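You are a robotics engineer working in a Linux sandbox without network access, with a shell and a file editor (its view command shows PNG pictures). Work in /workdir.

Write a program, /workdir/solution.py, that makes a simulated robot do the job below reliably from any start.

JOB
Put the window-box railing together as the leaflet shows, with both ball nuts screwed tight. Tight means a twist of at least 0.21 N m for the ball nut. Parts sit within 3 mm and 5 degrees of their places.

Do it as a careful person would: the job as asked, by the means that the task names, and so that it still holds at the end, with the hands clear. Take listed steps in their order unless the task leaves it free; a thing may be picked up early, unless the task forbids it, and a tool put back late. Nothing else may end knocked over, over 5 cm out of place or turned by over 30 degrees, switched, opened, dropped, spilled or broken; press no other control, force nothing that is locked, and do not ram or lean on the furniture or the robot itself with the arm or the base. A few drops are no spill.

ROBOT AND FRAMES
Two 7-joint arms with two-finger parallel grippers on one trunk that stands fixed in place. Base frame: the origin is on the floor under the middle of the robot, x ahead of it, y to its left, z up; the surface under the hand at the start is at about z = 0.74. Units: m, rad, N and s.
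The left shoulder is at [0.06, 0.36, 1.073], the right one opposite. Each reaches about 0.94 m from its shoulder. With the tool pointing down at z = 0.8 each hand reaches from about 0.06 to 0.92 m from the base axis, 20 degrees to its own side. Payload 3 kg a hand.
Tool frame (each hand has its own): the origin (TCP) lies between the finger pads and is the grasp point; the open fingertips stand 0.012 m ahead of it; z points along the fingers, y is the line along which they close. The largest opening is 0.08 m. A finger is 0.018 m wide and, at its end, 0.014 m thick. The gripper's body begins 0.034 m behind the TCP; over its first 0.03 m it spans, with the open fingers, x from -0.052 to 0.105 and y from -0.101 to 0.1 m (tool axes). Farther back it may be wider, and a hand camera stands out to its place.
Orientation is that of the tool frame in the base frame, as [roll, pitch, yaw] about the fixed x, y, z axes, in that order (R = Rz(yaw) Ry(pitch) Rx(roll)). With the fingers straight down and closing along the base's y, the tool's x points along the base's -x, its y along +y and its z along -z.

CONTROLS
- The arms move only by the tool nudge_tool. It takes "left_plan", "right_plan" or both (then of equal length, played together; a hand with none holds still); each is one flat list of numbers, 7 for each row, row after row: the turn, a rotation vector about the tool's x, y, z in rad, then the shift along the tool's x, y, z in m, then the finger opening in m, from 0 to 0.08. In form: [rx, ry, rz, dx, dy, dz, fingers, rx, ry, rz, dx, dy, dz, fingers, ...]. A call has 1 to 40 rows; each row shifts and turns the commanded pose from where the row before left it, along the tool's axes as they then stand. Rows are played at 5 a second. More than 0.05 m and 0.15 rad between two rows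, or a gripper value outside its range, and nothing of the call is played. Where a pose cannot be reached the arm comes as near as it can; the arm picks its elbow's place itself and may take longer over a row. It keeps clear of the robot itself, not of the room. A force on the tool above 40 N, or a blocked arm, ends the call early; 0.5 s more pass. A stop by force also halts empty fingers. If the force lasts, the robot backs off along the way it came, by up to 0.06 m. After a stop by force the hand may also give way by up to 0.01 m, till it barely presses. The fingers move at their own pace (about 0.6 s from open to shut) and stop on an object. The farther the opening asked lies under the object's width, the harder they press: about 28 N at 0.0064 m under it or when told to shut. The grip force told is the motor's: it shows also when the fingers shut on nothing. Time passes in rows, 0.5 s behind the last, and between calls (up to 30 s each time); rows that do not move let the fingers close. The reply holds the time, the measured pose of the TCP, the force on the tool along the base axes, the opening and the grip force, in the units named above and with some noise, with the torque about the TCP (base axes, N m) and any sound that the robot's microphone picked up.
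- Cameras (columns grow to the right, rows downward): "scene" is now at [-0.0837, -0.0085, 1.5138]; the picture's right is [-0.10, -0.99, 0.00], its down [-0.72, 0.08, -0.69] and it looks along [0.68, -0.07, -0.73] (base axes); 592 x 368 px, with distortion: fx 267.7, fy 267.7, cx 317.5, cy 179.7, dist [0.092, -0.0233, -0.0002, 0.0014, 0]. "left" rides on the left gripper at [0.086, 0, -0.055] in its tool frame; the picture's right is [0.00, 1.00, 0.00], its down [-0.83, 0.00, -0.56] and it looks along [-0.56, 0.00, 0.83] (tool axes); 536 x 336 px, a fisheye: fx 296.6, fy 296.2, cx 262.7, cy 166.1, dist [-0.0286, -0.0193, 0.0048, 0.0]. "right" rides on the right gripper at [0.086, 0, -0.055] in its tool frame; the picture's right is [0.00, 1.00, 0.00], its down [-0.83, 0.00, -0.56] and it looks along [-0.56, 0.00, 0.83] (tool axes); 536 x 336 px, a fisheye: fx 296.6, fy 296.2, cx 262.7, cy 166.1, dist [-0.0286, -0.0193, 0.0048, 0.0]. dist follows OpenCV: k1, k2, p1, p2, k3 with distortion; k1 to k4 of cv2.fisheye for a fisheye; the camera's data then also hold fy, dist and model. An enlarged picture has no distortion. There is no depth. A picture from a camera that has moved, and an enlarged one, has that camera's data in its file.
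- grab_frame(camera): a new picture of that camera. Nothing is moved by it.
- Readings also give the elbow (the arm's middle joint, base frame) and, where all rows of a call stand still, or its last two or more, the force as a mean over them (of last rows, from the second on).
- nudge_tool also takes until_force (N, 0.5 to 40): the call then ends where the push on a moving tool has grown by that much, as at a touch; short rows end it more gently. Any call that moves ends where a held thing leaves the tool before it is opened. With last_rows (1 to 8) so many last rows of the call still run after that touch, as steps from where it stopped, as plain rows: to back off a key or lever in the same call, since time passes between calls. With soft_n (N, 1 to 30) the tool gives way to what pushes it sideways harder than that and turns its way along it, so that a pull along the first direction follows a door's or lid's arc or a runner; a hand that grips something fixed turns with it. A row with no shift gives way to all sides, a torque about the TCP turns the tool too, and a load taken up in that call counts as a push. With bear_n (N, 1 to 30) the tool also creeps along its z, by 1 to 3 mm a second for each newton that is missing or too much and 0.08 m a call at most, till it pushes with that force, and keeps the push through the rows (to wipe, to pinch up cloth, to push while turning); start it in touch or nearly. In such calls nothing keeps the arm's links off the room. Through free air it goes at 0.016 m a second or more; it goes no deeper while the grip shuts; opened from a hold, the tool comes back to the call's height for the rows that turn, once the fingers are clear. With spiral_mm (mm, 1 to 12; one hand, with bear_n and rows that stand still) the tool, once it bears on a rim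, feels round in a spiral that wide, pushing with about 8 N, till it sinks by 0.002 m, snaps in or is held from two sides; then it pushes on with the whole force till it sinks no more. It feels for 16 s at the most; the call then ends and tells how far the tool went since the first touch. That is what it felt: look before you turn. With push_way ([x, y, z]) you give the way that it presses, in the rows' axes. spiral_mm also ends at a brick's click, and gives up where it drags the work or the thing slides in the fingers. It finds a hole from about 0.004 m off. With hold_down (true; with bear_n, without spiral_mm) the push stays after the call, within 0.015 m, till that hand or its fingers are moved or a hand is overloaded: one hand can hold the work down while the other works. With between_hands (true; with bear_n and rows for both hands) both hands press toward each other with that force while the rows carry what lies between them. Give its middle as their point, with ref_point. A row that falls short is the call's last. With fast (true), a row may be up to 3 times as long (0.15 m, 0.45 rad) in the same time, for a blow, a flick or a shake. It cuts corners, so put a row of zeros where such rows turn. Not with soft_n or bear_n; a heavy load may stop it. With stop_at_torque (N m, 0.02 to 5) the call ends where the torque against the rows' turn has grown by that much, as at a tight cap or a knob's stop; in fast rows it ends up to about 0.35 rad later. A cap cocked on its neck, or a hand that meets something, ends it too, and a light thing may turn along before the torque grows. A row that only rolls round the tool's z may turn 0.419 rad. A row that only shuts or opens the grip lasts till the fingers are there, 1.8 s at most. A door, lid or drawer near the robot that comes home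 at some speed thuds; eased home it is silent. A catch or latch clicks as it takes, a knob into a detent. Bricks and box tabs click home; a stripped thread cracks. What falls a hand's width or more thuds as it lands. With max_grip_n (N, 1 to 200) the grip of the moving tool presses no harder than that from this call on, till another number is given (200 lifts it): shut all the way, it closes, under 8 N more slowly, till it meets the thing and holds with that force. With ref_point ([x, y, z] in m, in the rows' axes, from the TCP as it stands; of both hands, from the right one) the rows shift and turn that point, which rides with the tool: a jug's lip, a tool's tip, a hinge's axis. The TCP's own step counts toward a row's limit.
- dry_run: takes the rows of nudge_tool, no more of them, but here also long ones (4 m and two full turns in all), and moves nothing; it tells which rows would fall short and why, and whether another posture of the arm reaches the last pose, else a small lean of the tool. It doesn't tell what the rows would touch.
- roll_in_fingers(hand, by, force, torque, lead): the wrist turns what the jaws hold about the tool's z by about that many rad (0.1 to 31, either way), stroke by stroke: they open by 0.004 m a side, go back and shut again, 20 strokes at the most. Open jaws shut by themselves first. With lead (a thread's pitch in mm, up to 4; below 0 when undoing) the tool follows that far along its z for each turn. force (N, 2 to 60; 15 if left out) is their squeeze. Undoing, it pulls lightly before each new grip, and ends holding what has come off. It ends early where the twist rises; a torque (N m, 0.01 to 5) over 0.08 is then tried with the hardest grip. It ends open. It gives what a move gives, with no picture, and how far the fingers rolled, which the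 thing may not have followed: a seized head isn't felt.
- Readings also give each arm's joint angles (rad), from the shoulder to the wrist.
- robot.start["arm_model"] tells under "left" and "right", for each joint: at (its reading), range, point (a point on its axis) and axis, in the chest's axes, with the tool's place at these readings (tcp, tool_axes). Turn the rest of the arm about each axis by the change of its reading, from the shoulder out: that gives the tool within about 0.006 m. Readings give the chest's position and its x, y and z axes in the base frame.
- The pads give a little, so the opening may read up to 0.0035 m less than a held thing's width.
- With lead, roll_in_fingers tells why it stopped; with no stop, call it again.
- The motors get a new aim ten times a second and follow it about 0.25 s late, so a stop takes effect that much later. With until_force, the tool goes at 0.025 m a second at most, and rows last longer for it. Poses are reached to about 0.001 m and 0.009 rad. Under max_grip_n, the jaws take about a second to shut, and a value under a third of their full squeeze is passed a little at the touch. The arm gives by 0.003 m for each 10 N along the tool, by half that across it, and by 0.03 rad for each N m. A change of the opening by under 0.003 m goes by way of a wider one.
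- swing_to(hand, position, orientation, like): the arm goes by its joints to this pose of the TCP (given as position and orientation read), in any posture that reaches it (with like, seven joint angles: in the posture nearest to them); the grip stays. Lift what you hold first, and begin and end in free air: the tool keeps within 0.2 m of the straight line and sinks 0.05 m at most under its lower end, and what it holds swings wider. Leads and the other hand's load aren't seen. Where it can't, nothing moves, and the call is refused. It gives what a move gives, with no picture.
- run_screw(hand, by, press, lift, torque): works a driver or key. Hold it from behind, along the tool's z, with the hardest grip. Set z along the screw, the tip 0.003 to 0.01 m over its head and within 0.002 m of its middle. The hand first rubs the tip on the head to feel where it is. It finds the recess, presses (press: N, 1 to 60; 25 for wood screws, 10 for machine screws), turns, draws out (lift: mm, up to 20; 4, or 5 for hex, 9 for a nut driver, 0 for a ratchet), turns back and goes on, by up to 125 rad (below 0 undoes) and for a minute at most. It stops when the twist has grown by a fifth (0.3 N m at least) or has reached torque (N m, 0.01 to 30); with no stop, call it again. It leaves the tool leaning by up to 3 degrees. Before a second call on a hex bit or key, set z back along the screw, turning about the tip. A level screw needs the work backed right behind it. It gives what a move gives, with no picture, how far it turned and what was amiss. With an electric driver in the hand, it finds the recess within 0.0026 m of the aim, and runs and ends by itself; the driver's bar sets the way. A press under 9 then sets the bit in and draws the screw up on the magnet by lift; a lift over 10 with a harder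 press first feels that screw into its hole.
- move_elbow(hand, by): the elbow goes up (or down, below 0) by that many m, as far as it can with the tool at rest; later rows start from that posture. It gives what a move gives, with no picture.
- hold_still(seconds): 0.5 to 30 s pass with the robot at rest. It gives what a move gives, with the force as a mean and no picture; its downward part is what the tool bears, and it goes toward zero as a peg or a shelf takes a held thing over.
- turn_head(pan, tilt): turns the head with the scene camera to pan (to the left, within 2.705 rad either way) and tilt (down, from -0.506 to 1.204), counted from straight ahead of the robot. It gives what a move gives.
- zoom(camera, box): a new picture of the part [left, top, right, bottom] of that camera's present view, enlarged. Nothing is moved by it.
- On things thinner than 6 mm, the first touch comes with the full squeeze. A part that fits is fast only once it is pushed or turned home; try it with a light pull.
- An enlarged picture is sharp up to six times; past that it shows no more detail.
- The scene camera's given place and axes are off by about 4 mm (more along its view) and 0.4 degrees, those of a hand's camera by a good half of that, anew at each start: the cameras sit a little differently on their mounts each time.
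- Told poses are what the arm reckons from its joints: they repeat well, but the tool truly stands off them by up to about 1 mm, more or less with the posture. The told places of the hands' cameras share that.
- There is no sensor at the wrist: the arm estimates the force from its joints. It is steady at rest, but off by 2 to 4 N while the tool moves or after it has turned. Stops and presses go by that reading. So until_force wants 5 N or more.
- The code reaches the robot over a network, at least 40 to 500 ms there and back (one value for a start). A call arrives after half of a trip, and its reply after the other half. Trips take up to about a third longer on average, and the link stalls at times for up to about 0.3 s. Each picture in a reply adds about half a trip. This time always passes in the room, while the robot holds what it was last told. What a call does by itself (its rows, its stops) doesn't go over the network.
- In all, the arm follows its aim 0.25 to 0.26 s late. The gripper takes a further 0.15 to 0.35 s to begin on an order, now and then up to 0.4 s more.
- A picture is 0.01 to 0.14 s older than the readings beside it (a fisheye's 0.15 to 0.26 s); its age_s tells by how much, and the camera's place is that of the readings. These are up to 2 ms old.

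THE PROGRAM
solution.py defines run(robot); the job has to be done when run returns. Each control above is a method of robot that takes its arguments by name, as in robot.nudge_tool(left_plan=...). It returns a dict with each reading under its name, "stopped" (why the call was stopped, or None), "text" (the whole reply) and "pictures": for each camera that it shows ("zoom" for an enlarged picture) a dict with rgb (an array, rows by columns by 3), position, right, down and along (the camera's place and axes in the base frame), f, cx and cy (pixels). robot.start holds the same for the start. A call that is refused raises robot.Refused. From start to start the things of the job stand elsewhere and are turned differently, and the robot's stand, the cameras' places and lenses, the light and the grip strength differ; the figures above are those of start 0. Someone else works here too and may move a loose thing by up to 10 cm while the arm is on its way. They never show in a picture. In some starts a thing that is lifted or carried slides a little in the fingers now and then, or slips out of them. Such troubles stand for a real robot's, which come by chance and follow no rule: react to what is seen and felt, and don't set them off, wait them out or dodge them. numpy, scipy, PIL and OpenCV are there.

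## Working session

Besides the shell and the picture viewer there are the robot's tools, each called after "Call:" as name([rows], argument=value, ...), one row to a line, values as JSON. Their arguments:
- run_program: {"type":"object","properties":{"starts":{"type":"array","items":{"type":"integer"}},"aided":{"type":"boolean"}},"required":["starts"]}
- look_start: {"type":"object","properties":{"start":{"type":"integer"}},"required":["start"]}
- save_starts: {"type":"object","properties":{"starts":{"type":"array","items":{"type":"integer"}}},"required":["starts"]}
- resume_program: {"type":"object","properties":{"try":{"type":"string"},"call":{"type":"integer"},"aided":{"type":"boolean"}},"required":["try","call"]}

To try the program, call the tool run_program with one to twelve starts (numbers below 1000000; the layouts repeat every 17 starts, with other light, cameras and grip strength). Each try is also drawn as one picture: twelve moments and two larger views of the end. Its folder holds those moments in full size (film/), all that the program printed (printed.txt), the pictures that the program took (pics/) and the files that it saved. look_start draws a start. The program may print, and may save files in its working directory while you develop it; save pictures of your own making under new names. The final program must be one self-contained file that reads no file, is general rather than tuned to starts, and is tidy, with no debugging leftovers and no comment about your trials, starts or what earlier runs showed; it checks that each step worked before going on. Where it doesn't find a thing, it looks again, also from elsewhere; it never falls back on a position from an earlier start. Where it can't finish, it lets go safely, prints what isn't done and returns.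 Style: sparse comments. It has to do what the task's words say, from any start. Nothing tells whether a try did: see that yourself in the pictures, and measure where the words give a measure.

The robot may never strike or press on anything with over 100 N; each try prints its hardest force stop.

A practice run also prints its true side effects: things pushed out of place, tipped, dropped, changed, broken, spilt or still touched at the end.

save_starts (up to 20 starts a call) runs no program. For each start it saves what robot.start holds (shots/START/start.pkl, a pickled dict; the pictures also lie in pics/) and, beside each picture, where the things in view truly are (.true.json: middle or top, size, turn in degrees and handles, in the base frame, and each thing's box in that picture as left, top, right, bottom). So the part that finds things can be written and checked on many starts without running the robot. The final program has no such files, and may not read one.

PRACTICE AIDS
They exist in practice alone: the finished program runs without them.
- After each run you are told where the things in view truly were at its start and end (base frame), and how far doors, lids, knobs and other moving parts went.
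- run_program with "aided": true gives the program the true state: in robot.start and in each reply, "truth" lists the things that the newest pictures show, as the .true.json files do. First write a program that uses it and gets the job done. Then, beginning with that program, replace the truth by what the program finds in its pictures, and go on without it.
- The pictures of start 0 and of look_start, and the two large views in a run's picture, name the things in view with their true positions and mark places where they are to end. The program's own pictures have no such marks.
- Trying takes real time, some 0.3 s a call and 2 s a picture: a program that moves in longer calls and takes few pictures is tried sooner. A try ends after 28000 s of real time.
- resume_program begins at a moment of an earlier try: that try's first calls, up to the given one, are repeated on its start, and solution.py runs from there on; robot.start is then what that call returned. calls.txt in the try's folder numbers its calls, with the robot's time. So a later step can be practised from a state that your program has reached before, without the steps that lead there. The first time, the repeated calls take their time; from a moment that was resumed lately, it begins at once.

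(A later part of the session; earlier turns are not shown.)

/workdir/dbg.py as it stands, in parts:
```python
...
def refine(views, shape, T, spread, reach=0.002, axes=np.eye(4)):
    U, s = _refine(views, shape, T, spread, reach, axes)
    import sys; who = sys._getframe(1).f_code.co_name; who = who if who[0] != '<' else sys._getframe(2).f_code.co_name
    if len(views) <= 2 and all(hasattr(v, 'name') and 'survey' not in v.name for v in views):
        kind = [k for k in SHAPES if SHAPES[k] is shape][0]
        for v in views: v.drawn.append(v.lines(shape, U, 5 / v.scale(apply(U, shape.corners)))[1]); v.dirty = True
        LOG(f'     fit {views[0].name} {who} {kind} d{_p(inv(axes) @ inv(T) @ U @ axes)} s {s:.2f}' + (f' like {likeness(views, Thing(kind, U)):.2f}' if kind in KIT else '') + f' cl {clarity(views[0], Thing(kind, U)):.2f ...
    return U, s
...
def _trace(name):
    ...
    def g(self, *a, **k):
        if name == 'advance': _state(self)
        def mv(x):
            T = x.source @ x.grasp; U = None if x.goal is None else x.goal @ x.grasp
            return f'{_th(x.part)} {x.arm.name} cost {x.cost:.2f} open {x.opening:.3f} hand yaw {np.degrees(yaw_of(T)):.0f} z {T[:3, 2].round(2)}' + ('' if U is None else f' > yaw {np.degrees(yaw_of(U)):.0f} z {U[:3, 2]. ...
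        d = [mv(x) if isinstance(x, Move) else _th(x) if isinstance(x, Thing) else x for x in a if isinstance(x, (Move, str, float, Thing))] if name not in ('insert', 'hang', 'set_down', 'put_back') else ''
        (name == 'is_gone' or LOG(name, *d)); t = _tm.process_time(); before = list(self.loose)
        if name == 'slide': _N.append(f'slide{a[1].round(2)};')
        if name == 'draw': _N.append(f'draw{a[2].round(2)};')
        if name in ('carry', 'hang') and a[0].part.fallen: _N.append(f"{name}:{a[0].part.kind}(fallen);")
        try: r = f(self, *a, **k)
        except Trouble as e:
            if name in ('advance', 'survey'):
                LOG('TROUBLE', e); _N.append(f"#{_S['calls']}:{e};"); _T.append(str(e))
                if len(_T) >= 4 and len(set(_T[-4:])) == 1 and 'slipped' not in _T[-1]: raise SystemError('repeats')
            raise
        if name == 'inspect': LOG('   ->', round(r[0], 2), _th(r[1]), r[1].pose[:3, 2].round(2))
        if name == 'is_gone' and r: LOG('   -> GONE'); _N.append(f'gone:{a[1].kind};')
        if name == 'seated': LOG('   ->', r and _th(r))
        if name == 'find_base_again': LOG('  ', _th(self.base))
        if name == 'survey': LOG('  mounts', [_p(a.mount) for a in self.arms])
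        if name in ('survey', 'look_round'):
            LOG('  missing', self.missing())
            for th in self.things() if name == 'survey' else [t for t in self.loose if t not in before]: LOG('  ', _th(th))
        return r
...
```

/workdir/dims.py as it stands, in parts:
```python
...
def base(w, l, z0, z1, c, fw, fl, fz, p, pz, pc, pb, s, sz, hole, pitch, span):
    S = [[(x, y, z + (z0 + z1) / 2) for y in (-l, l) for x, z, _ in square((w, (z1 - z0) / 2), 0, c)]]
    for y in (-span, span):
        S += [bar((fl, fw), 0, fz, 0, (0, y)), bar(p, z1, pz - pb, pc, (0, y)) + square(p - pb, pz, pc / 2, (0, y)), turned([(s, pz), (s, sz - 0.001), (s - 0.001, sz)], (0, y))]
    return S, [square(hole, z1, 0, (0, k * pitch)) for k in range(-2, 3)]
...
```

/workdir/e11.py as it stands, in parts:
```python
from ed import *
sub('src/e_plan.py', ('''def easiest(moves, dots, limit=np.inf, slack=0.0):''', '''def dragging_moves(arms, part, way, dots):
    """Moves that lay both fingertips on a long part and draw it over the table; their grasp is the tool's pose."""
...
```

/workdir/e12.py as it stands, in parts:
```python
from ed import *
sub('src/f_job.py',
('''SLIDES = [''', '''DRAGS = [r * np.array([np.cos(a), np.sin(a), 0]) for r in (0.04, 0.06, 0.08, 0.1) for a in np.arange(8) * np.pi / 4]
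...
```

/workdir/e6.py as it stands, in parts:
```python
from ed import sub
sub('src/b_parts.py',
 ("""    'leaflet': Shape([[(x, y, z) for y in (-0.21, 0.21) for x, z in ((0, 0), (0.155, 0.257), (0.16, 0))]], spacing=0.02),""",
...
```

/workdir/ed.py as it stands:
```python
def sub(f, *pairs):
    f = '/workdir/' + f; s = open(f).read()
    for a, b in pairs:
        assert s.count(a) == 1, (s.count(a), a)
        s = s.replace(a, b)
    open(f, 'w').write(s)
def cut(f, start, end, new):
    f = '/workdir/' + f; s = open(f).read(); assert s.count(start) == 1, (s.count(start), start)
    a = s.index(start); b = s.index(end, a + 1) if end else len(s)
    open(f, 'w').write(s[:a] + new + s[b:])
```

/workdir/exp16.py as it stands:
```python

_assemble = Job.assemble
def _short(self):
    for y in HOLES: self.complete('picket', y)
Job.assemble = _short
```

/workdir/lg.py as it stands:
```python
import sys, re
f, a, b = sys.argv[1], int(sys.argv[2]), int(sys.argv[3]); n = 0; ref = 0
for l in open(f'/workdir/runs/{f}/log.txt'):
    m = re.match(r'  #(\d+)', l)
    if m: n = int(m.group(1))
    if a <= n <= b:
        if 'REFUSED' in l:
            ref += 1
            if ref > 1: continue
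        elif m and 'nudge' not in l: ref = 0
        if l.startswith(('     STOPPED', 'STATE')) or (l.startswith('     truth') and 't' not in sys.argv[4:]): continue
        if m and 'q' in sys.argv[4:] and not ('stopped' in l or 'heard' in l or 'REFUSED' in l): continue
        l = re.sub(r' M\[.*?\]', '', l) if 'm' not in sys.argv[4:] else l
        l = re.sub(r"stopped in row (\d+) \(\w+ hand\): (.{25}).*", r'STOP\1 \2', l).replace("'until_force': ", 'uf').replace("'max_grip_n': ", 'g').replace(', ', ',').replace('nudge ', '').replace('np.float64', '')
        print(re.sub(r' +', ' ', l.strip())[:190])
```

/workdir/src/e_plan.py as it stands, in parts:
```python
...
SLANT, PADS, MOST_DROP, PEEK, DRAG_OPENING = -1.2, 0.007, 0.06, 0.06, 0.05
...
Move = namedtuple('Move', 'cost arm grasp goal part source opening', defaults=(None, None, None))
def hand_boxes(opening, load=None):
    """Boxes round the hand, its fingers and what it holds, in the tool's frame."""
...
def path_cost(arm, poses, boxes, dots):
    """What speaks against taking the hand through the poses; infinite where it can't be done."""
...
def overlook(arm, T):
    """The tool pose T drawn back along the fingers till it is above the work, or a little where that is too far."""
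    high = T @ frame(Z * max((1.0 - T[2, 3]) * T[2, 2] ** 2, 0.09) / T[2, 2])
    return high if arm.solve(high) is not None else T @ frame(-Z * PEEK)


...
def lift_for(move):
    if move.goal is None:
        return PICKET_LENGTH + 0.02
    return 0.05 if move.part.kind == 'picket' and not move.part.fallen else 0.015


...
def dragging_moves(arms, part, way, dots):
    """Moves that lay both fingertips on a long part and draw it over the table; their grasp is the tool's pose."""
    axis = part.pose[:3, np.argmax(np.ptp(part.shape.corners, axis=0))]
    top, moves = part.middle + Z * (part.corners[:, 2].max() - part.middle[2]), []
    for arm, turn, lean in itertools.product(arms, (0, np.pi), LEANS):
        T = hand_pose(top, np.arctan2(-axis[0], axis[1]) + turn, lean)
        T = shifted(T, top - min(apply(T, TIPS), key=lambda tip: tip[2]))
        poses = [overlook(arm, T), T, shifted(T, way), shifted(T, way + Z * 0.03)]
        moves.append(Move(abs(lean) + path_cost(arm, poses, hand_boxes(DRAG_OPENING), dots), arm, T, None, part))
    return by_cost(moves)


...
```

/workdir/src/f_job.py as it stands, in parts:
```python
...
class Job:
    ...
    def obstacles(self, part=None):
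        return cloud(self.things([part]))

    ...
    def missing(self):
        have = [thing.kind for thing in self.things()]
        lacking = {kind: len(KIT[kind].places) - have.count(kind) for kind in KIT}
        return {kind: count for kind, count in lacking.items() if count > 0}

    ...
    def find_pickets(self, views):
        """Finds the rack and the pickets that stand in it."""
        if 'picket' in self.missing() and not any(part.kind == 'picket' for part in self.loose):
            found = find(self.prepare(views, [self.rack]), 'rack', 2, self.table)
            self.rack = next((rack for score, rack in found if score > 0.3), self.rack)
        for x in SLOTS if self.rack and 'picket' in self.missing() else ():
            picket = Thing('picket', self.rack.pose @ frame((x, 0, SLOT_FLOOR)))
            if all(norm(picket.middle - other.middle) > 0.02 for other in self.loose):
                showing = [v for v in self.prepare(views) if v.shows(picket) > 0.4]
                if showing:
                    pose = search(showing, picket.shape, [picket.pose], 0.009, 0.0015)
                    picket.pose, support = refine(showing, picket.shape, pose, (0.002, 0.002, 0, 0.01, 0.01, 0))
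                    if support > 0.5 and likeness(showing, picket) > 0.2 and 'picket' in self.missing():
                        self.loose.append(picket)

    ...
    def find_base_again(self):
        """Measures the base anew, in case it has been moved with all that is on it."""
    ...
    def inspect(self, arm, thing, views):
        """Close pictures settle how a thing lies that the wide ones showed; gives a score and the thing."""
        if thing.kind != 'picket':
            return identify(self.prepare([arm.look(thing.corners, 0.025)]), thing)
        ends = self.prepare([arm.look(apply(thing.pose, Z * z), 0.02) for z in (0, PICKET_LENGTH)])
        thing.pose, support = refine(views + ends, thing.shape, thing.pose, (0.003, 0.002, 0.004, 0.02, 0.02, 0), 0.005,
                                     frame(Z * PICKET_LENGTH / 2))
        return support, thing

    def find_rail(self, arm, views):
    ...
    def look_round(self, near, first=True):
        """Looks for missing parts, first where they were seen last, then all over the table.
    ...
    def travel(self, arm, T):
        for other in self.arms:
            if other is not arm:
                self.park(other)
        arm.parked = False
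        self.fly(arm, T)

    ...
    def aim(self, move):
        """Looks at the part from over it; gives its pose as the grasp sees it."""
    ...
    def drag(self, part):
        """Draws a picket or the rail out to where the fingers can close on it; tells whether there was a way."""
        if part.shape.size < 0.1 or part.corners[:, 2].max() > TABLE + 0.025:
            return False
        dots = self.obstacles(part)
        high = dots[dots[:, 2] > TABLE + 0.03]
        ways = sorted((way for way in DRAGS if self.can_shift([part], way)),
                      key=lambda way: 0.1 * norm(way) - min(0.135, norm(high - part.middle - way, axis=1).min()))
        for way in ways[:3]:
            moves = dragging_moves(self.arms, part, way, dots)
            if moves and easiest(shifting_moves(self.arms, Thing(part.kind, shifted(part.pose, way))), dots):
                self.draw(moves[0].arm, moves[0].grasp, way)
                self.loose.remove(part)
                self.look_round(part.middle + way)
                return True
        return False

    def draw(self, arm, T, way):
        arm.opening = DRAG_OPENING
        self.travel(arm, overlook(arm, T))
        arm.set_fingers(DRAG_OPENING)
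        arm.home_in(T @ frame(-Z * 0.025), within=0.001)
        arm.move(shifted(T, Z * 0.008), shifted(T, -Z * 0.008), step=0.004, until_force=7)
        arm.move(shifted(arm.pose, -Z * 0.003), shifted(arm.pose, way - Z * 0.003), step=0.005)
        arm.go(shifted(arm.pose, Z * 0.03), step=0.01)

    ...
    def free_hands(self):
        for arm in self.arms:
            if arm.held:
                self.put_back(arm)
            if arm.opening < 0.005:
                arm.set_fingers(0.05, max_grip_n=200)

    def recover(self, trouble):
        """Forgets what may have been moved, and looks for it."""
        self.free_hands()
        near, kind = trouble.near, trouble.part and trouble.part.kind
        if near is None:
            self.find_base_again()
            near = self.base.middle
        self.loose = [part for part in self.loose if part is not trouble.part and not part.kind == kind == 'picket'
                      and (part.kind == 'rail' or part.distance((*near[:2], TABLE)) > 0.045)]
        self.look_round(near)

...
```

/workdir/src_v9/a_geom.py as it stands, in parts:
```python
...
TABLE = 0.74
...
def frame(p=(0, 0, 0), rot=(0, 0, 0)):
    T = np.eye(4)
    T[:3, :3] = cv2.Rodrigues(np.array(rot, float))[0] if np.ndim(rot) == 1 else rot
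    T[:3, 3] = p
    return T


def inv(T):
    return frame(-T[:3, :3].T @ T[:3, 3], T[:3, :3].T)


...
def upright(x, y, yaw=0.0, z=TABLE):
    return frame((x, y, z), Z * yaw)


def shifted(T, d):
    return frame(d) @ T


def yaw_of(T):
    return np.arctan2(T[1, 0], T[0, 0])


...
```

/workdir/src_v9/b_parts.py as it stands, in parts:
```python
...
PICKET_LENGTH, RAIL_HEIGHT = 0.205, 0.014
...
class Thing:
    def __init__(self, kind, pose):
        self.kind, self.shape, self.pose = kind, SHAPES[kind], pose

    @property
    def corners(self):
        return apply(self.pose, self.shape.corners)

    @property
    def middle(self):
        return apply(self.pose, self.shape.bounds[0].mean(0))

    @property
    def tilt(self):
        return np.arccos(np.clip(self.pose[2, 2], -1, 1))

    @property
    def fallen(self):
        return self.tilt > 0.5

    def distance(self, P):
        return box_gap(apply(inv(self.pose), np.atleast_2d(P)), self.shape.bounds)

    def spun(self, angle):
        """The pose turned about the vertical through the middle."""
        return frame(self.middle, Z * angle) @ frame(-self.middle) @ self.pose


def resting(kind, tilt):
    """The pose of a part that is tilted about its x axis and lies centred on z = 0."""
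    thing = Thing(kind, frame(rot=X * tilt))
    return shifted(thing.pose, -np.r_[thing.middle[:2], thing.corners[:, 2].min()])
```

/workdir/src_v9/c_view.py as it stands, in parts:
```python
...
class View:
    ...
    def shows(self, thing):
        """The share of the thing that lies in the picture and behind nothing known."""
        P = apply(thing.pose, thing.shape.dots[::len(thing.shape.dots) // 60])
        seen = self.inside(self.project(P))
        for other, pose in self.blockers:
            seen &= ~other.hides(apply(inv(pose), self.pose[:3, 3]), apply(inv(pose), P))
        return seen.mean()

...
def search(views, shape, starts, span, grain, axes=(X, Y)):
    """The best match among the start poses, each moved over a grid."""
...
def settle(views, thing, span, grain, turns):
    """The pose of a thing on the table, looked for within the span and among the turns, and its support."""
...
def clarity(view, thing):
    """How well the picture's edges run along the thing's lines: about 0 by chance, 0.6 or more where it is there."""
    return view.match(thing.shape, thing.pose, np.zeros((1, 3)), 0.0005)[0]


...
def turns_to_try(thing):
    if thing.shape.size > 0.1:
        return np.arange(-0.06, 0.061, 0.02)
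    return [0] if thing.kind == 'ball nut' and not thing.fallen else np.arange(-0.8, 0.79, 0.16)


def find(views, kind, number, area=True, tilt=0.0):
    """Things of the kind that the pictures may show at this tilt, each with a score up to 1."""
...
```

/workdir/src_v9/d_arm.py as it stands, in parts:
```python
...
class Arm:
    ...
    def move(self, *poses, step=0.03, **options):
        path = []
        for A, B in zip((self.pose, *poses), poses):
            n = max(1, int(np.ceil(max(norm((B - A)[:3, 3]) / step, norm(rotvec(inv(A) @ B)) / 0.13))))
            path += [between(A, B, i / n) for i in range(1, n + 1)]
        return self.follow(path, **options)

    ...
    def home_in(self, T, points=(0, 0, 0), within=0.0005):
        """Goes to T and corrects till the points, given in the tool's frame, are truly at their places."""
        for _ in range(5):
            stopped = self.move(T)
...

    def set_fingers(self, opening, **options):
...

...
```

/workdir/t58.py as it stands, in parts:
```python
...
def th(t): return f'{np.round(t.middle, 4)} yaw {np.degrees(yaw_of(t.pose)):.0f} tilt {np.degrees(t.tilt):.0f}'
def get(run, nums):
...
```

```bash
cd /workdir && cat > t59.py <<'EOF'
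from t58 import *
CASES = [('020_start0', [32, 33, 34], [35, 36]), ('020_start0', [39, 40, 41], [42, 43]), ('022_start4', [47, 48], [49, 50]), ('022_start4', [51, 52], [53, 54]), ('022_start4', [55], [56, 57]), ('025_start4', [52, 53], [54, 55]), ('025_start4', [57], [58, 59]), ('025_start4', [61], [62, 63]),
 ('027_start20', [38], [39, 40]), ('027_start20', [49], [50, 51]), ('027_start20', [52], [53, 54]), ('027_start25', [43], [44, 45]), ('027_start28', [56], [57, 58]), ('027_start28', [61], [62, 63])]
for run, wide, ends in CASES:
    vs = get(run, wide + ends); W, E = vs[:len(wide)], vs[len(wide):]
    print(run, wide)
    for score, t in find(W, 'picket', 3, True, np.pi / 2)[:1]:
        print('   found', round(score, 2), th(t), 'shows', round(W[-1].shows(t), 2))
        pose, s = refine(vs, t.shape, t.pose, (0.003, 0.002, 0.004, 0.02, 0.02, 0), 0.005, frame(Z * PICKET_LENGTH / 2))
        print('      free', round(s, 2), th(Thing('picket', pose)), [round(float(clarity(v, Thing('picket', pose))), 2) for v in vs])
        flat = Thing('picket', upright(*t.middle[:2], yaw_of(t.pose)) @ resting('picket', np.pi / 2))
        flat.pose = search(vs, flat.shape, [flat.spun(a) for a in np.arange(-0.06, 0.061, 0.02)], 0.036, 0.003)
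        flat.pose, s = settle(vs, flat, 0.006, 0.001, (-0.01, 0, 0.01))
        print('      flat', round(s, 2), th(flat), [round(float(clarity(v, flat)), 2) for v in vs])
EOF
python3 t59.py
```

```text
020_start0 [32, 33, 34]
   found 0.48 [1.0018 0.3591 0.7643] yaw -87 tilt 110 shows 0.62
      free 0.53 [1.001 0.359 0.764] yaw -87 tilt 110 [0.0, 0.0, 0.36, 0.18, 0.0]
      flat 0.65 [0.982  0.3578 0.746 ] yaw -86 tilt 90 [0.37, 0.0, 0.48, 0.19, 0.0]
020_start0 [39, 40, 41]
   found 0.52 [ 0.9042 -0.1561  0.7529] yaw -3 tilt 84 shows 0.62
      free 0.47 [ 0.9047 -0.1562  0.7522] yaw -3 tilt 83 [0.41, 0.0, 0.49, 0.41, 0.4]
      flat 0.48 [ 0.9084 -0.1567  0.746 ] yaw 0 tilt 90 [0.41, 0.0, 0.5, 0.44, 0.41]
022_start4 [47, 48]
   found 0.83 [0.7129 0.2179 0.7758] yaw 70 tilt 107 shows 0.84
      free 0.74 [0.7129 0.2179 0.776 ] yaw 70 tilt 107 [0.79, 0.84, 0.69, 0.63]
      flat 0.47 [0.7085 0.2166 0.746 ] yaw 71 tilt 90 [0.22, 0.74, 0.55, 0.88]
022_start4 [51, 52]
   found 0.72 [0.7134 0.2181 0.7765] yaw 70 tilt 108 shows 0.84
      free 0.68 [0.7133 0.2181 0.7764] yaw 70 tilt 107 [0.81, 0.71, 0.69, 0.47]
      flat 0.48 [0.7111 0.223  0.746 ] yaw 67 tilt 90 [0.79, 0.25, 0.0, 0.12]
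022_start4 [55]
   found 0.91 [0.7102 0.2219 0.7565] yaw 68 tilt 96 shows 0.78
      free 0.62 [0.7102 0.2218 0.7565] yaw 68 tilt 95 [0.75, 0.35, 0.66]
      flat 0.66 [0.7101 0.2234 0.746 ] yaw 68 tilt 90 [0.78, 0.62, 0.59]
025_start4 [52, 53]
   found 0.7 [0.7135 0.2183 0.7764] yaw 70 tilt 108 shows 0.84
      free 0.71 [0.7134 0.2182 0.7764] yaw 70 tilt 107 [0.82, 0.72, 0.64, 0.49]
      flat 0.51 [0.7112 0.2232 0.746 ] yaw 67 tilt 90 [0.78, 0.24, 0.0, 0.1]
025_start4 [57]
   found 1.0 [0.7981 0.1825 0.7427] yaw 74 tilt 90 shows 1.0
      free 0.83 [0.7982 0.1823 0.7424] yaw 73 tilt 89 [0.88, 0.76, 0.84]
      flat 0.83 [0.7969 0.1822 0.746 ] yaw 73 tilt 90 [0.88, 0.72, 0.85]
025_start4 [61]
   found 0.7 [0.7981 0.2307 0.741 ] yaw -45 tilt 89 shows 1.0
      free 0.53 [0.7985 0.2309 0.7404] yaw -45 tilt 89 [0.79, 0.73, 0.45]
      flat 0.66 [0.7949 0.2304 0.746 ] yaw -46 tilt 90 [0.81, 0.79, 0.8]
027_start20 [38]
   found 0.57 [0.539  0.0235 0.7445] yaw -4 tilt 89 shows 1.0
      free 0.74 [0.5394 0.0236 0.7434] yaw -4 tilt 89 [0.79, 0.88, 0.9]
      flat 0.75 [0.5386 0.0235 0.746 ] yaw -4 tilt 90 [0.78, 0.87, 0.89]
027_start20 [49]
   found 0.53 [0.5384 0.0235 0.7455] yaw -4 tilt 89 shows 1.0
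      free 0.6 [0.5384 0.0237 0.7458] yaw -4 tilt 89 [0.76, 0.83, 0.74]
      flat 0.67 [0.5383 0.0231 0.746 ] yaw -4 tilt 90 [0.76, 0.82, 0.77]
027_start20 [52]
   found 0.53 [0.5383 0.0235 0.7457] yaw -4 tilt 89 shows 1.0
      free 0.64 [0.5385 0.0238 0.7453] yaw -4 tilt 89 [0.76, 0.85, 0.75]
      flat 0.67 [0.5383 0.0232 0.746 ] yaw -4 tilt 90 [0.76, 0.83, 0.77]
027_start25 [43]
   found 0.47 [1.0856 0.261  0.7468] yaw -0 tilt 90 shows 1.0
      free 0.6 [1.085  0.2606 0.7469] yaw -0 tilt 90 [0.43, 0.42, 0.37]
      flat 0.58 [1.086  0.2587 0.746 ] yaw 0 tilt 90 [0.41, 0.41, 0.37]
027_start28 [56]
   found 1.0 [0.5622 0.1383 0.7881] yaw -86 tilt 118 shows 1.0
      free 0.81 [0.5628 0.1384 0.7879] yaw -86 tilt 117 [0.9, 0.76, 0.82]
      flat 0.69 [0.5705 0.1351 0.746 ] yaw -88 tilt 90 [0.8, 0.34, 0.9]
027_start28 [61]
   found 0.94 [0.6505 0.1395 0.7801] yaw -81 tilt 69 shows 1.0
      free 0.88 [0.6498 0.1398 0.7843] yaw -81 tilt 68 [0.86, 0.87, 0.77]
      flat 0.61 [0.6578 0.1379 0.746 ] yaw -80 tilt 90 [0.71, 0.58, 0.0]
```

```bash
cd /workdir && cat > e13.py <<'EOF'
from ed import *
sub('src/f_job.py',
('''        thing.pose, support = refine(views + ends, thing.shape, thing.pose, (0.003, 0.002, 0.004, 0.02, 0.02, 0), 0.005,
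                                     frame(Z * PICKET_LENGTH / 2))
        return support, thing
''', '''        if abs(thing.tilt - np.pi / 2) > 0.07 and thing.distance(self.obstacles()) < 0.012:
            thing.pose, support = refine(views + ends, thing.shape, thing.pose, (0.003, 0.002, 0.004, 0.02, 0.02, 0),
                                         0.005, frame(Z * PICKET_LENGTH / 2))
        else:
            thing.pose = upright(*thing.middle[:2], yaw_of(thing.pose)) @ resting('picket', np.pi / 2)
            thing.pose = search(views + ends, thing.shape, [thing.spun(a) for a in turns_to_try(thing)], 0.036, 0.003)
            thing.pose, support = settle(views + ends, thing, 0.006, 0.001, (-0.01, 0, 0.01))
        return support * min(1, max(clarity(view, thing) for view in ends) / 0.7), thing
'''),
('''        if 'picket' in self.missing() and not any(part.kind == 'picket' for part in self.loose):
''', '''        if 'picket' in self.missing() and not any(part.racked for part in self.loose):
'''),
('''        near, kind = trouble.near, trouble.part and trouble.part.kind
''', '''        near, rack_moved = trouble.near, trouble.spot is None and trouble.part and trouble.part.racked
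'''),
('''part is not trouble.part and not part.kind == kind == 'picket'
''', '''part is not trouble.part and not (part.racked and rack_moved)
'''),
('''                self.draw(moves[0].arm, moves[0].grasp, way)
''', '''                self.draw(moves[0], way)
'''),
('''    def draw(self, arm, T, way):
        arm.opening = DRAG_OPENING
        self.travel(arm, overlook(arm, T))
        arm.set_fingers(DRAG_OPENING)
        arm.home_in(T @ frame(-Z * 0.025), within=0.001)
        arm.move(shifted(T, Z * 0.008), shifted(T, -Z * 0.008), step=0.004, until_force=7)
''', '''    def draw(self, move, way):
        arm = move.arm
        self.travel(arm, overlook(arm, move.source @ move.grasp))
        arm.set_fingers(DRAG_OPENING)
        T = self.aim(move) @ move.grasp
        arm.home_in(T @ frame(-Z * 0.025), within=0.001)
        arm.move(shifted(T, Z * 0.004), shifted(T, -Z * 0.005), step=0.004, until_force=7)
'''))
sub('src/e_plan.py',
("draw it over the table; their grasp is the tool's pose.", "draw it over the table."),
('''        moves.append(Move(abs(lean) + path_cost(arm, poses, hand_boxes(DRAG_OPENING), dots), arm, T, None, part))
''', '''        cost = abs(lean) + path_cost(arm, poses, hand_boxes(DRAG_OPENING), dots)
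        moves.append(Move(cost, arm, inv(part.pose) @ T, None, part, part.pose))
'''),
("    return 0.05 if move.part.kind == 'picket' and not move.part.fallen else 0.015", "    return 0.05 if move.part.racked else 0.015"))
sub('src/b_parts.py', ('''    def distance(self, P):''', '''    @property
    def racked(self):
        return self.kind == 'picket' and not self.fallen

    def distance(self, P):'''))
sub('dbg.py', ("_N.append(f'draw{a[2].round(2)};')", "_N.append(f'draw{a[1].round(2)};')"),
 ("if name not in ('insert', 'hang', 'set_down', 'put_back') else ''", "if name not in ('insert', 'hang', 'set_down', 'put_back', 'draw') else ''"))
EOF
python3 e13.py && python3 mk.py final && python3 names.py; grep -n "def recover" -A14 src/f_job.py
```

```text
unused square quarter
unused search T
unused candidates material
unused candidates layers
unused settle_picket level
unused fitting_moves ends
unused shifting_moves cost
unused way_up way
unused missing have
unused scene_views lens
unused measure pads
unused measure spread
unused put_back others
unused easiest tries
unused relay turns
unused relay spot
unused can_shift other
unused handy limit
unused recover rack_moved
unused run undone
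714:    def recover(self, trouble):
715-        """Forgets what may have been moved, and looks for it."""
716-        self.free_hands()
717-        near, rack_moved = trouble.near, trouble.spot is None and trouble.part and trouble.part.racked
718-        if near is None:
719-            self.find_base_again()
720-            near = self.base.middle
721-        self.loose = [part for part in self.loose if part is not trouble.part and not (part.racked and rack_moved)
722-                      and (part.kind == 'rail' or part.distance((*near[:2], TABLE)) > 0.045)]
723-        self.look_round(near)
724-
725-    def complete(self, kind, y):
726-        trouble, met = None, []
727-        for _ in range(PATIENCE):
728-            try:
```

```bash
cd /workdir && cat > e14.py <<'EOF'
from ed import *
sub('src/f_job.py',
('''        self.free_hands()
        near, rack_moved = trouble.near, trouble.spot is None and trouble.part and trouble.part.racked
        if near is None:
            self.find_base_again()
            near = self.base.middle
        self.loose = [part for part in self.loose if part is not trouble.part and not (part.racked and rack_moved)
''', '''        held = next((arm.held for arm in self.arms if arm.held), None)
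        self.free_hands()
        near, rack_moved = trouble.near, trouble.spot is None and trouble.part and trouble.part.racked
        if near is None:
            self.find_base_again()
            near = (held or self.base).middle
        self.loose = [part for part in self.loose if part not in (trouble.part, held) and not (part.racked and rack_moved)
'''))
EOF
python3 e14.py && awk 'length > 120 {print FILENAME": "FNR": "length}' src/*.py; python3 lg.py 027_start20 250 310 q | cut -c1-180 | head -60
```

```text
src/f_job.py: 722: 122
set_down
#255 473.0 r 9 {uf7} p[0.4945,0.2351,0.7646] w0.0314 F[-2.0,0.3,0.3] q[0.0,1.3,-0.0,0.8,-0.6] ["STOP9 the force on the tool cha
advance picket 0.112
carry picket collar [0.5208 0.0934 0.7484] yaw 90 tilt 0 right cost 0.63 open 0.046 hand yaw 0 z [-0. -0. -1.] > yaw 0 z [-0. -0. -1.] at [0.395 0.269 0.74 ] picket collar [0.3948 
take picket collar [0.5208 0.0934 0.7484] yaw 90 tilt 0 right cost 0.63 open 0.046 hand yaw 0 z [-0. -0. -1.] > yaw 0 z [-0. -0. -1.] at [0.395 0.269 0.74 ]
fit v047_aim settle picket collar d[-0.2,-0.3,-0.0,-0.0,0.0,2.6] s 0.87 like 0.80 cl 0.89
set_down
#271 516.7 r 9 {uf7} p[0.3954,0.2703,0.7534] w0.0252 F[-0.9,0.0,-0.3] q[0.0,1.4,-0.0,0.7,-2.1] ["STOP9 the force on the tool cha
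advance picket 0.112
carry rail [ 0.4469 -0.0006 0.747 ] yaw 0 tilt 0 left cost 0.27 open 0.049 hand yaw 90 z [ 0. -0. -1.] > yaw -180 z [-0. -0. -1.] at [0.544 0.48 0.74 ] rail [0.5443 0.4795 0.747 ] 
take rail [ 0.4469 -0.0006 0.747 ] yaw 0 tilt 0 left cost 0.27 open 0.049 hand yaw 90 z [ 0. -0. -1.] > yaw -180 z [-0. -0. -1.] at [0.544 0.48 0.74 ]
fit v048_aim settle rail d[0.1,-0.0,0.0,0.0,0.0,-3.4] s 0.84 like 0.21 cl 0.85
set_down
#287 564.4 l 9 {uf7} p[0.5441,0.4794,0.7574] w0.03 F[0.8,-1.0,-3.7] q[-0.0,2.4,0.0,0.3,-0.2] ["STOP9 the force on the tool cha
advance picket 0.112
TROUBLE no picket can be reached
recover
look_round
inspect picket [0.5384 0.0235 0.7455] yaw -4 tilt 89
-> 0.6 picket [0.5384 0.0237 0.7458] yaw -4 tilt 89 [-0.07 -1. 0.02]
missing {}
picket [0.5384 0.0237 0.7458] yaw -4 tilt 89
advance picket 0.112
TROUBLE no picket can be reached
recover
look_round
inspect picket [0.5383 0.0235 0.7457] yaw -4 tilt 89
-> 0.64 picket [0.5385 0.0238 0.7453] yaw -4 tilt 89 [-0.07 -1. 0.02]
missing {}
picket [0.5385 0.0238 0.7453] yaw -4 tilt 89
advance picket 0.112
TROUBLE no picket can be reached
recover
look_round
inspect picket [0.5384 0.0234 0.7454] yaw -4 tilt 90
-> 0.61 picket [0.5385 0.0238 0.7454] yaw -4 tilt 89 [-0.07 -1. 0.02]
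missing {}
picket [0.5385 0.0238 0.7454] yaw -4 tilt 89
advance picket 0.112
TROUBLE no picket can be reached
advance picket collar -0.112
take picket collar [ 0.3783 -0.0182 0.7484] yaw 61 tilt 0 left cost 1.01 open 0.046 hand yaw -29 z [ 0.36 -0.2 -0.91] > yaw 0 z [ 0.41 0. -0.91] at [ 0.591 -0.112 0.954]
fit v058_aim settle picket collar d[-0.3,-0.1,-0.0,-0.0,-0.0,-2.6] s 0.91 like 0.69 cl 0.89
```

```bash
cd /workdir && cat > e15.py <<'EOF'
from ed import *
cut('src/f_job.py', '''        near, rack_moved = trouble.near''', '''        self.look_round(near)

    def complete''', '''        near, doubted = trouble.near, [trouble.part, held]
        if near is None:
            self.find_base_again()
            near = (held or self.base).middle
        elif trouble.spot is None and trouble.part.racked:
            doubted += [part for part in self.loose if part.racked]
        self.loose = [part for part in self.loose if part not in doubted
                      and (part.kind == 'rail' or part.distance((*near[:2], TABLE)) > 0.045)]
''')
EOF
python3 e15.py && cat t42.py; cat t12.py | head -60; python3 mk.py runs/041_start70/s0247.state exp16.py
```

```text
import t12, off2
from off2 import *
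L = pickle.load(open('leaflets.pkl', 'rb'))
def rest(path):
    job = off2.restore(path); job.leaflet.pose = L[path.rsplit('/', 1)[0]]
    def slide(arm, way): print('   SLIDE', way); job.shift_railing(frame(way))
    job.slide = slide
    return job
t12.restore = rest
for n in sys.argv[1:]:
    t12.dry(sorted(glob.glob(f'runs/031_start{n}/s*.state') or glob.glob(f'runs/028_start{n}/s*.state'))[0])
from off2 import *
def dry(path):
    job = restore(path); t = time.time(); job.grasps, job.doubts = [], []
    if getattr(job, 'table', None) is None: job.table = np.ones(CELLS, bool)
    for a in job.arms: a.parked = True
    out = []
    def d(move): return f"{move.part.kind[0:2] if 'collar' not in move.part.kind else move.part.kind[:2] + 'c'}{move.arm.name[0].upper()}{move.cost:.1f}"
    def route(move, T):
        a = move.arm; a.pose = shifted(move.source @ move.grasp, Z * lift_for(move)); a.joints = a.solve(a.pose); t = time.time()
        boxes = hand_boxes(KIT[move.part.kind].width, apply(inv(move.grasp), move.part.shape.dots))
        r = low_route(a, T, a.solve(T), boxes, job.obstacles(move.part), job.inland)
        if r is None: return f'(HIGH {time.time() - t:.1f}s)'
        low = [s for s in r if abs(s[2, 3] - r[0][2, 3]) < 1e-4]; v = low[-1]; L = sum(norm((b - a)[:3, 3]) for a, b in zip(r, r[1:]))
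        return f'(z{(r[0][2, 3] - a.pose[2, 3] + 0.015) * 100:.0f} L{L * 100:.0f} y{np.degrees(wrap(yaw_of(v) - yaw_of(T))):.0f}:{(v[:2, 3] - T[:2, 3])[0] * 100:.0f},{(v[:2, 3] - T[:2, 3])[1] * 100:.0f}' + (f' {time.time() - t:.1f}s' if time.time() - t > 1 else '') + ')'
    def fit_(move, y):
        out.append(d(move) + route(move, shifted(job.place(move.part.kind, y, 'entry'), Z * 0.025 - 0.055 * X * (move.part.kind == 'rail')) @ frame(rot=(inv(job.base.pose) @ move.goal)[:3, :3]) @ move.grasp)); job.loose.remove(move.part); job.fitted[move.part.kind, y] = Thing(move.part.kind, job.place(move.part.kind, y))
        for a in job.arms: a.parked = a is not move.arm
    def carry(move, there):
        out.append(f"[{d(move)}{route(move, shifted(move.goal, Z * 0.05) @ move.grasp)} {(move.part.middle - job.base.pose[:3, 3])[:2].round(2)}>{(there.middle - job.base.pose[:3, 3])[:2].round(2)} t{time.time() - t:.0f}]"); move.part.pose = there.pose
        if len(out) > 45: raise Trouble('loop')
    job.fit, job.carry = fit_, carry
    try:
        for kind in KIT:
            for y in KIT[kind].places:
                while (kind, y) not in job.fitted: job.advance(kind, y)
    except Trouble as e: out.append(f'TROUBLE {e} {[(p.middle - job.base.pose[:3, 3])[:2].round(3) for p in job.loose if p.kind == kind]}')
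    print(path.split('/')[1], job.base.pose[:2, 3].round(2), ' '.join(out), f'{time.time() - t:.0f}s', flush=True)
if __name__ == '__main__':
    for n in sys.argv[1:]:
        dry(sorted(glob.glob(f'runs/02[278]_start{n}/s*.state') or glob.glob(f'runs/01[79]_start{n}/s*.state') or glob.glob(f'runs/009_start{n}/s*.state'))[0])
```

Call:
resume_program(try="041_start70", call=247, aided=true)

```text
start 70: the program ran to its end; ended at 2104 s after 709 calls; force stops 0; side effects: none; picture: runs/043_start70/film.png
truly, at the start (base frame, m): picket middle [0.466, 0.303, 0.848], turned -102.0 degrees; small collar middle [0.441, -0.334, 0.748], turned 84.0 degrees; finial middle [0.463, -0.428, 0.768], turned 167.0 degrees; picket middle [0.517, 0.292, 0.848], turned -102.0 degrees; small collar middle [0.52, -0.408, 0.748], turned -165.0 degrees; finial middle [0.373, -0.1, 0.768], turned 31.0 degrees; picket middle [0.568, 0.28, 0.848], turned -102.0 degrees; small collar middle [0.652, -0.305, 0.748], turned -62.0 degrees; finial middle [0.699, -0.492, 0.768], turned -32.0 degrees; picket middle [0.619, 0.269, 0.848], turned -102.0 degrees; small collar middle [0.743, -0.377, 0.748], turned 31.0 degrees; finial middle [0.815, -0.086, 0.768], turned 24.0 degrees; picket middle [0.67, 0.258, 0.848], turned -102.0 degrees; small collar middle [0.371, -0.271, 0.748], turned -96.0 degrees; finial middle [0.42, -0.271, 0.768], turned 178.0 degrees; top rail middle [0.451, -0.012, 0.747], turned -91.0 degrees
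truly, at the end (base frame, m): picket middle [0.59, -0.162, 0.851], turned -90.0 degrees; small collar middle [0.441, -0.334, 0.748], turned 84.0 degrees; finial middle [0.463, -0.428, 0.768], turned 167.0 degrees; picket middle [0.569, 0.28, 0.786], turned 174.0 degrees; small collar middle [0.52, -0.408, 0.748], turned -165.0 degrees; finial middle [0.373, -0.1, 0.768], turned 31.0 degrees; picket middle [0.59, 0.006, 0.851], turned 0.0 degrees; small collar middle [0.399, 0.115, 0.748], turned -33.0 degrees; finial middle [0.699, -0.492, 0.768], turned -32.0 degrees; picket middle [0.59, -0.106, 0.851], turned -90.0 degrees; small collar middle [0.743, -0.377, 0.748], turned 31.0 degrees; finial middle [0.695, -0.06, 0.768], turned -30.0 degrees; picket middle [0.59, -0.05, 0.851], turned -90.0 degrees; small collar middle [0.371, -0.271, 0.748], turned -96.0 degrees; finial middle [0.42, -0.271, 0.768], turned 178.0 degrees; top rail middle [0.544, 0.431, 0.747], turned 0.0 degrees
Stopped: no picket can be reached
Not done: 1 x picket not fitted; 5 x picket collar not fitted; 1 x rail not fitted; 2 x ball nut not fitted; 5 x finial not fitted
#255:the grasp missed a picket collar; draw[-0.07  0.07  0.  ]; hang:picket(fallen); #351:picket x4; #351:a picket does not go on; #405:no picket can be reached; #484:a picket is not to be found; #565:a picket is not to be found; #592:no picket can be reached; #606:no picket can be reached; #686:a picket is not to be found; #755:no picket can be reached; #834:a picket is not to be found; #917:a picket is not to be found; #942:no picket can be reached; #954:no picket can be reached; calls 956 pictures 312 sim 2104.1 real 2505 cpu 856 rss 432
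```

```bash
cd /workdir; python3 lg.py 043_start70 300 410 t | cut -c1-200 | head -150
```

```text
#300 695.6 r 21 p[0.4586,0.0499,0.7665] w0.05 F[1.1,-2.9,10.7] q[-0.2,2.2,-0.6,0.2,1.4]
#301 697.0 r 4 p[0.4581,0.0504,0.7947] w0.05 F[0.0,1.0,-0.4] q[-0.2,2.2,-0.6,0.2,1.4]
look_round
#302 699.3 swing r p[0.4081,0.0501,1.0702] w0.05 F[0.1,-0.6,0.3] q[0.0,1.9,0.2,1.3,0.7]
inspect picket [0.4568 0.0569 0.7449] yaw -1 tilt 90
truth []
truth []
-> 0.54 picket [0.4564 0.0568 0.746 ] yaw -1 tilt 90 [-0.01 -1. 0. ]
missing {}
picket [0.4564 0.0568 0.746 ] yaw -1 tilt 90
advance picket 0.112
take picket [0.4564 0.0568 0.746 ] yaw -1 tilt 90 right cost 0.11 open 0.032 hand yaw -91 z [ 0. -0. -1.]
#307 709.3 swing r p[0.4554,-0.0278,0.9999] w0.05 F[0.7,-0.5,1.9] q[0.0,2.3,-0.0,0.9,-0.9]
truth [('picket',[0.457,0.057,0.746],-1.0,90)]
fit v066_aim aim picket d[-0.4,-0.0,-1.1,0.0,0.1,0.0] s 0.90 like 0.96 cl 0.91
#310 712.6 r 7 p[0.4542,-0.025,0.8043] w0.032 F[1.3,-0.8,2.1] q[0.0,2.3,-0.0,0.4,-0.8]
#311 715.2 r 3 {uf8} p[0.4547,-0.0255,0.7537] w0.032 F[-0.5,-0.2,1.8] q[0.0,2.3,-0.0,0.3,-0.9]
#312 719.4 r 2 {g8} p[0.4549,-0.0256,0.7538] w0.0119 F[0.8,-0.4,1.3] q[0.0,2.3,-0.0,0.3,-0.8] ['STOP2 the held thing left the t
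#313 723.0 r 15 p[0.4544,-0.0259,0.9788] w0.0119 F[-1.2,-0.7,-2.6] q[0.0,2.3,-0.0,0.8,-0.8]
hang
#314 724.5 r 2 {g5} p[0.4545,-0.0259,0.9791] w0.0119 F[-1.1,-0.1,-2.4] q[0.0,2.3,-0.0,0.8,-0.8]
#315 725.9 r 2 {g200} p[0.4545,-0.026,0.9783] w0.0116 F[-1.1,0.2,-2.2] q[0.0,2.3,-0.0,0.8,-0.8]
truth [('picket',[0.455,-0.027,0.881],-1.0,7)]
fit v067_hang measure picket d[-0.2,-0.8,0.0,7.0,0.4,0.3] s 0.72 like 0.32 cl 0.44
fit v067_hang measure picket d[-0.3,-0.2,-0.2,-29.1,-1.0,-0.1] s 0.89 like 0.33 cl 0.52
insert
#318 731.7 r 17 p[0.6,0.0627,1.0022] w0.0116 F[-1.8,1.0,-3.7] q[-0.1,1.5,0.1,1.2,0.6]
truth [('picket',[0.589,0.063,0.906],-90.0,0)]
fit v068_sight measure picket d[0.2,-1.2,0.5,9.3,-0.6,0.3] s 0.88 like 0.79 cl 0.73
fit v068_sight measure picket d[0.2,-0.0,0.4,-0.0,-0.7,0.4] s 0.93 like 0.90 cl 0.82
fit v068_sight sight base d[-0.8,0.4,0.0,-0.0,0.0,2.0] s 0.85 cl 0.66
#321 734.0 r 1 p[0.5992,0.0625,0.9861] w0.0116 F[-3.1,1.8,-3.2] q[-0.1,1.5,0.1,1.2,0.6]
#322 736.7 r 10 {uf10} p[0.6009,0.0627,0.948] w0.0116 F[2.6,-0.4,-2.5] q[-0.1,1.5,0.1,1.1,0.6] ["STOP10 the force on the tool cha
#323 738.4 r 6 {uf14} p[0.6006,0.0632,0.948] w0.0116 F[0.8,0.3,-1.8] q[-0.1,1.5,0.1,1.1,0.6] ["STOP6 the force on the tool cha
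#324 740.2 r 6 p[0.6004,0.0619,1.0014] w0.0116 F[-1.8,0.8,-3.5] q[-0.1,1.5,0.1,1.2,0.6]
#325 741.0 r 1 p[0.6003,0.0619,1.0011] w0.0116 F[-1.9,1.1,-3.5] q[-0.1,1.5,0.1,1.2,0.6]
truth [('picket',[0.589,0.062,0.905],-90.0,0)]
fit v069_sight measure picket d[0.0,-0.2,0.7,7.7,-0.0,0.2] s 0.90 like 0.75 cl 0.73
fit v069_sight measure picket d[0.0,-0.3,0.1,-3.7,-0.2,-0.0] s 0.93 like 0.87 cl 0.83
fit v069_sight sight base d[-1.0,0.4,-0.0,-0.0,0.0,1.9] s 0.80 cl 0.65
#328 743.4 r 1 p[0.6005,0.0632,0.9855] w0.0116 F[-1.2,0.0,-2.6] q[-0.1,1.5,0.1,1.2,0.6]
#329 744.3 r 1 p[0.5998,0.0621,0.9849] w0.0116 F[-1.1,-0.8,-3.6] q[-0.1,1.5,0.1,1.2,0.6]
#330 746.9 r 10 {uf10} p[0.6002,0.0627,0.9481] w0.0116 F[0.0,1.3,1.8] q[-0.1,1.5,0.1,1.1,0.6] ["STOP10 the force on the tool cha
#331 748.8 r 7 {uf14} p[0.6012,0.0625,0.9481] w0.0116 F[0.2,-0.1,0.8] q[-0.1,1.5,0.1,1.1,0.6] ["STOP6 the force on the tool cha
#332 750.5 r 6 p[0.5999,0.0622,1.0009] w0.0116 F[0.1,1.2,-4.0] q[-0.1,1.4,0.1,1.2,0.6]
#333 751.3 r 1 p[0.6012,0.0621,0.9996] w0.0116 F[1.2,-0.2,-3.8] q[-0.1,1.4,0.1,1.2,0.6]
truth [('picket',[0.59,0.062,0.903],-90.0,0)]
fit v070_sight measure picket d[0.0,-0.0,0.1,7.4,-0.7,0.0] s 0.89 like 0.76 cl 0.72
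fit v070_sight measure picket d[-0.0,0.9,-0.1,-14.0,-1.3,-0.1] s 0.95 like 0.88 cl 0.82
fit v070_sight sight base d[-0.8,0.4,-0.0,-0.0,0.0,1.6] s 0.88 cl 0.66
#336 753.8 r 1 p[0.6006,0.0629,0.9852] w0.0116 F[-0.9,0.6,-3.4] q[-0.1,1.5,0.1,1.2,0.6]
#337 754.5 r 1 p[0.6006,0.0625,0.9845] w0.0116 F[-0.5,0.8,-3.8] q[-0.1,1.5,0.1,1.2,0.6]
#338 755.3 r 1 p[0.5998,0.0615,0.985] w0.0116 F[0.9,0.8,-2.1] q[-0.1,1.5,0.1,1.2,0.6]
#339 756.1 r 1 p[0.6005,0.063,0.9856] w0.0116 F[1.6,0.1,-1.1] q[-0.1,1.5,0.1,1.2,0.6]
#340 756.9 r 1 p[0.6006,0.0625,0.9847] w0.0116 F[1.1,-0.3,-1.8] q[-0.1,1.5,0.1,1.2,0.6]
#341 759.6 r 10 {uf10} p[0.6004,0.0629,0.9481] w0.0116 F[-1.7,1.0,-4.0] q[-0.1,1.5,0.1,1.1,0.6] ["STOP10 the force on the tool cha
#342 761.4 r 7 {uf14} p[0.6003,0.0628,0.9481] w0.0116 F[0.5,-0.1,-1.5] q[-0.1,1.5,0.1,1.1,0.6] ["STOP6 the force on the tool cha
#343 763.2 r 6 p[0.5996,0.0625,1.0005] w0.0116 F[1.0,0.3,-2.5] q[-0.1,1.5,0.1,1.2,0.6]
#344 764.0 r 1 p[0.6017,0.0626,0.9994] w0.0116 F[1.3,0.0,-1.0] q[-0.1,1.4,0.1,1.3,0.6]
truth [('picket',[0.59,0.062,0.903],-90.0,1)]
fit v071_sight measure picket d[-0.0,-0.1,0.3,7.4,-5.1,0.1] s 0.91 like 0.75 cl 0.75
fit v071_sight measure picket d[0.0,1.1,-0.4,-5.7,-5.1,0.1] s 0.92 like 0.87 cl 0.82
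fit v071_sight sight base d[-0.8,0.5,-0.0,-0.0,0.0,2.3] s 0.86 cl 0.66
#347 766.4 r 1 p[0.6004,0.0621,0.9846] w0.0116 F[1.9,0.9,-2.2] q[-0.1,1.5,0.1,1.2,0.6]
#348 767.2 r 1 p[0.6003,0.062,0.985] w0.0116 F[2.0,0.4,-2.6] q[-0.1,1.5,0.1,1.2,0.6]
#349 769.8 r 10 {uf10} p[0.6009,0.0627,0.9479] w0.0116 F[-1.5,-1.4,0.5] q[-0.1,1.5,0.1,1.2,0.6] ["STOP10 the force on the tool cha
#350 771.6 r 7 {uf14} p[0.601,0.064,0.9479] w0.0116 F[-1.1,1.7,0.5] q[-0.1,1.5,0.1,1.2,0.6] ["STOP6 the force on the tool cha
#351 773.4 r 6 p[0.6008,0.0627,0.9998] w0.0116 F[1.1,0.7,-3.8] q[-0.1,1.4,0.1,1.3,0.6]
TROUBLE a picket does not go on
recover
put_back
set_down
#352 778.7 r 21 p[0.4563,0.2741,0.9861] w0.0116 F[2.2,-0.8,0.1] q[0.2,1.0,-0.3,1.4,-0.6]
#353 779.5 r 1 p[0.4559,0.2746,0.98] w0.0116 F[2.4,-0.9,9.1] q[0.2,1.0,-0.3,1.4,-0.6]
#354 780.6 r 10 {uf7} p[0.4558,0.2745,0.98] w0.0116 F[0.6,-0.5,-2.4] q[0.2,1.0,-0.3,1.4,-0.6] ["STOP3 the force on the tool cha
#355 781.7 r 2 {g200} p[0.4558,0.2733,0.9801] w0.0228 F[0.2,-0.6,-0.4] q[0.2,1.0,-0.3,1.4,-0.6]
#356 783.5 r 2 p[0.4556,0.2824,1.0349] w0.0228 F[-0.7,-0.8,0.4] q[0.2,0.7,-0.3,1.6,-0.6]
find_base_again
#357 786.4 swing r p[0.48,-0.1492,1.1415] w0.0228 F[-1.1,1.6,-3.7] q[-0.1,2.0,0.1,1.6,0.4]
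#360 789.9 swing r p[0.4799,0.0493,1.1413] w0.0228 F[-0.8,1.7,-1.8] q[0.0,1.6,0.2,1.6,0.7]
base [ 0.5894 -0.0495 0.8425] yaw 0 tilt 0
look_round
#363 794.1 swing r p[0.5318,-0.3686,1.174] w0.0228 F[-4.1,2.4,-3.0] q[0.0,2.0,0.1,1.4,0.2]
#364 796.3 swing r p[0.2999,-0.6195,1.1502] w0.0228 F[-1.0,2.5,-3.5] q[0.0,2.5,0.0,1.3,-0.2]
#365 798.8 swing l p[0.4128,0.2616,1.0697] w0.0408 F[1.4,1.6,-1.9] q[0.0,2.4,0.1,1.4,0.2]
#368 804.7 swing l p[0.4131,0.3626,1.0698] w0.0408 F[-0.1,-1.0,-0.5] q[-0.0,2.5,-0.0,1.4,-0.0]
#371 811.4 swing l p[0.4133,0.1621,1.0701] w0.0408 F[1.7,1.2,0.4] q[0.0,2.3,0.1,1.4,0.4]
#374 818.4 swing l p[0.4932,0.3009,1.0702] w0.0408 F[1.1,-1.0,-1.0] q[-0.0,2.2,0.0,1.4,0.1]
#377 825.7 swing l p[0.4433,0.3694,1.0701] w0.0408 F[1.2,0.6,-1.1] q[-0.0,2.4,-0.0,1.4,-0.0]
#380 834.1 swing l p[0.6528,0.3111,1.0699] w0.0408 F[0.7,-0.3,-1.3] q[0.0,1.6,0.0,1.5,0.1]
inspect picket [0.8381 0.5509 0.7551] yaw -94 tilt 96
truth []
truth []
-> 0.3 picket [0.8521 0.5561 0.746 ] yaw -90 tilt 90 [-1. -0. -0.]
inspect picket [0.7671 0.553 0.7514] yaw -93 tilt 96
truth []
truth []
-> 0.32 picket [0.7486 0.556 0.746 ] yaw -90 tilt 90 [-1. -0. -0.]
inspect picket [0.7736 0.5506 0.7552] yaw -87 tilt 86
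truth []
truth []
-> 0.3 picket [0.7524 0.5561 0.746 ] yaw -90 tilt 90 [-1. -0. -0.]
#389 845.9 swing l p[0.4447,0.0009,1.0699] w0.0408 F[0.6,-0.3,-0.8] q[0.0,1.9,0.2,1.4,0.6]
#392 854.8 swing l p[0.7029,0.2401,1.0702] w0.0408 F[0.5,1.1,-0.8] q[-0.0,1.2,0.1,1.6,0.2]
#395 862.8 swing l p[0.4937,-0.0701,1.0696] w0.0408 F[1.8,0.7,-0.2] q[0.0,1.6,0.2,1.4,0.7]
#398 870.1 swing l p[0.652,0.0312,1.07] w0.0408 F[1.1,-0.8,-0.9] q[-0.0,1.3,0.1,1.4,0.5]
#401 877.9 swing l p[0.662,-0.0391,1.0707] w0.0408 F[0.7,0.2,-1.0] q[-0.0,1.2,-0.0,1.3,0.6]
inspect picket [1.0353 0.0092 0.7468] yaw 1 tilt 90
truth []
truth []
-> 0.53 picket [1.036 0.0096 0.746 ] yaw 0 tilt 90 [ 0. -1. -0.]
missing {}
picket [1.036 0.0096 0.746 ] yaw 0 tilt 90
advance picket 0.112
TROUBLE no picket can be reached
recover
look_round
#406 888.2 swing l p[0.8368,0.1093,1.0697] w0.0408 F[-0.4,-0.8,-1.8] q[0.0,1.0,-0.1,1.1,0.4]
inspect picket [ 1.0355 -0.0269 0.7469] yaw 1 tilt 91
truth []
truth []
-> 0.38 picket [ 1.036 -0.0223 0.746 ] yaw 0 tilt 90 [ 0. -1. 0.]
inspect picket [1.0345 0.0657 0.7479] yaw -1 tilt 89
truth []
truth []
-> 0.26 picket [1.0358 0.0656 0.746 ] yaw 0 tilt 90 [ 0. -1. -0.]
```

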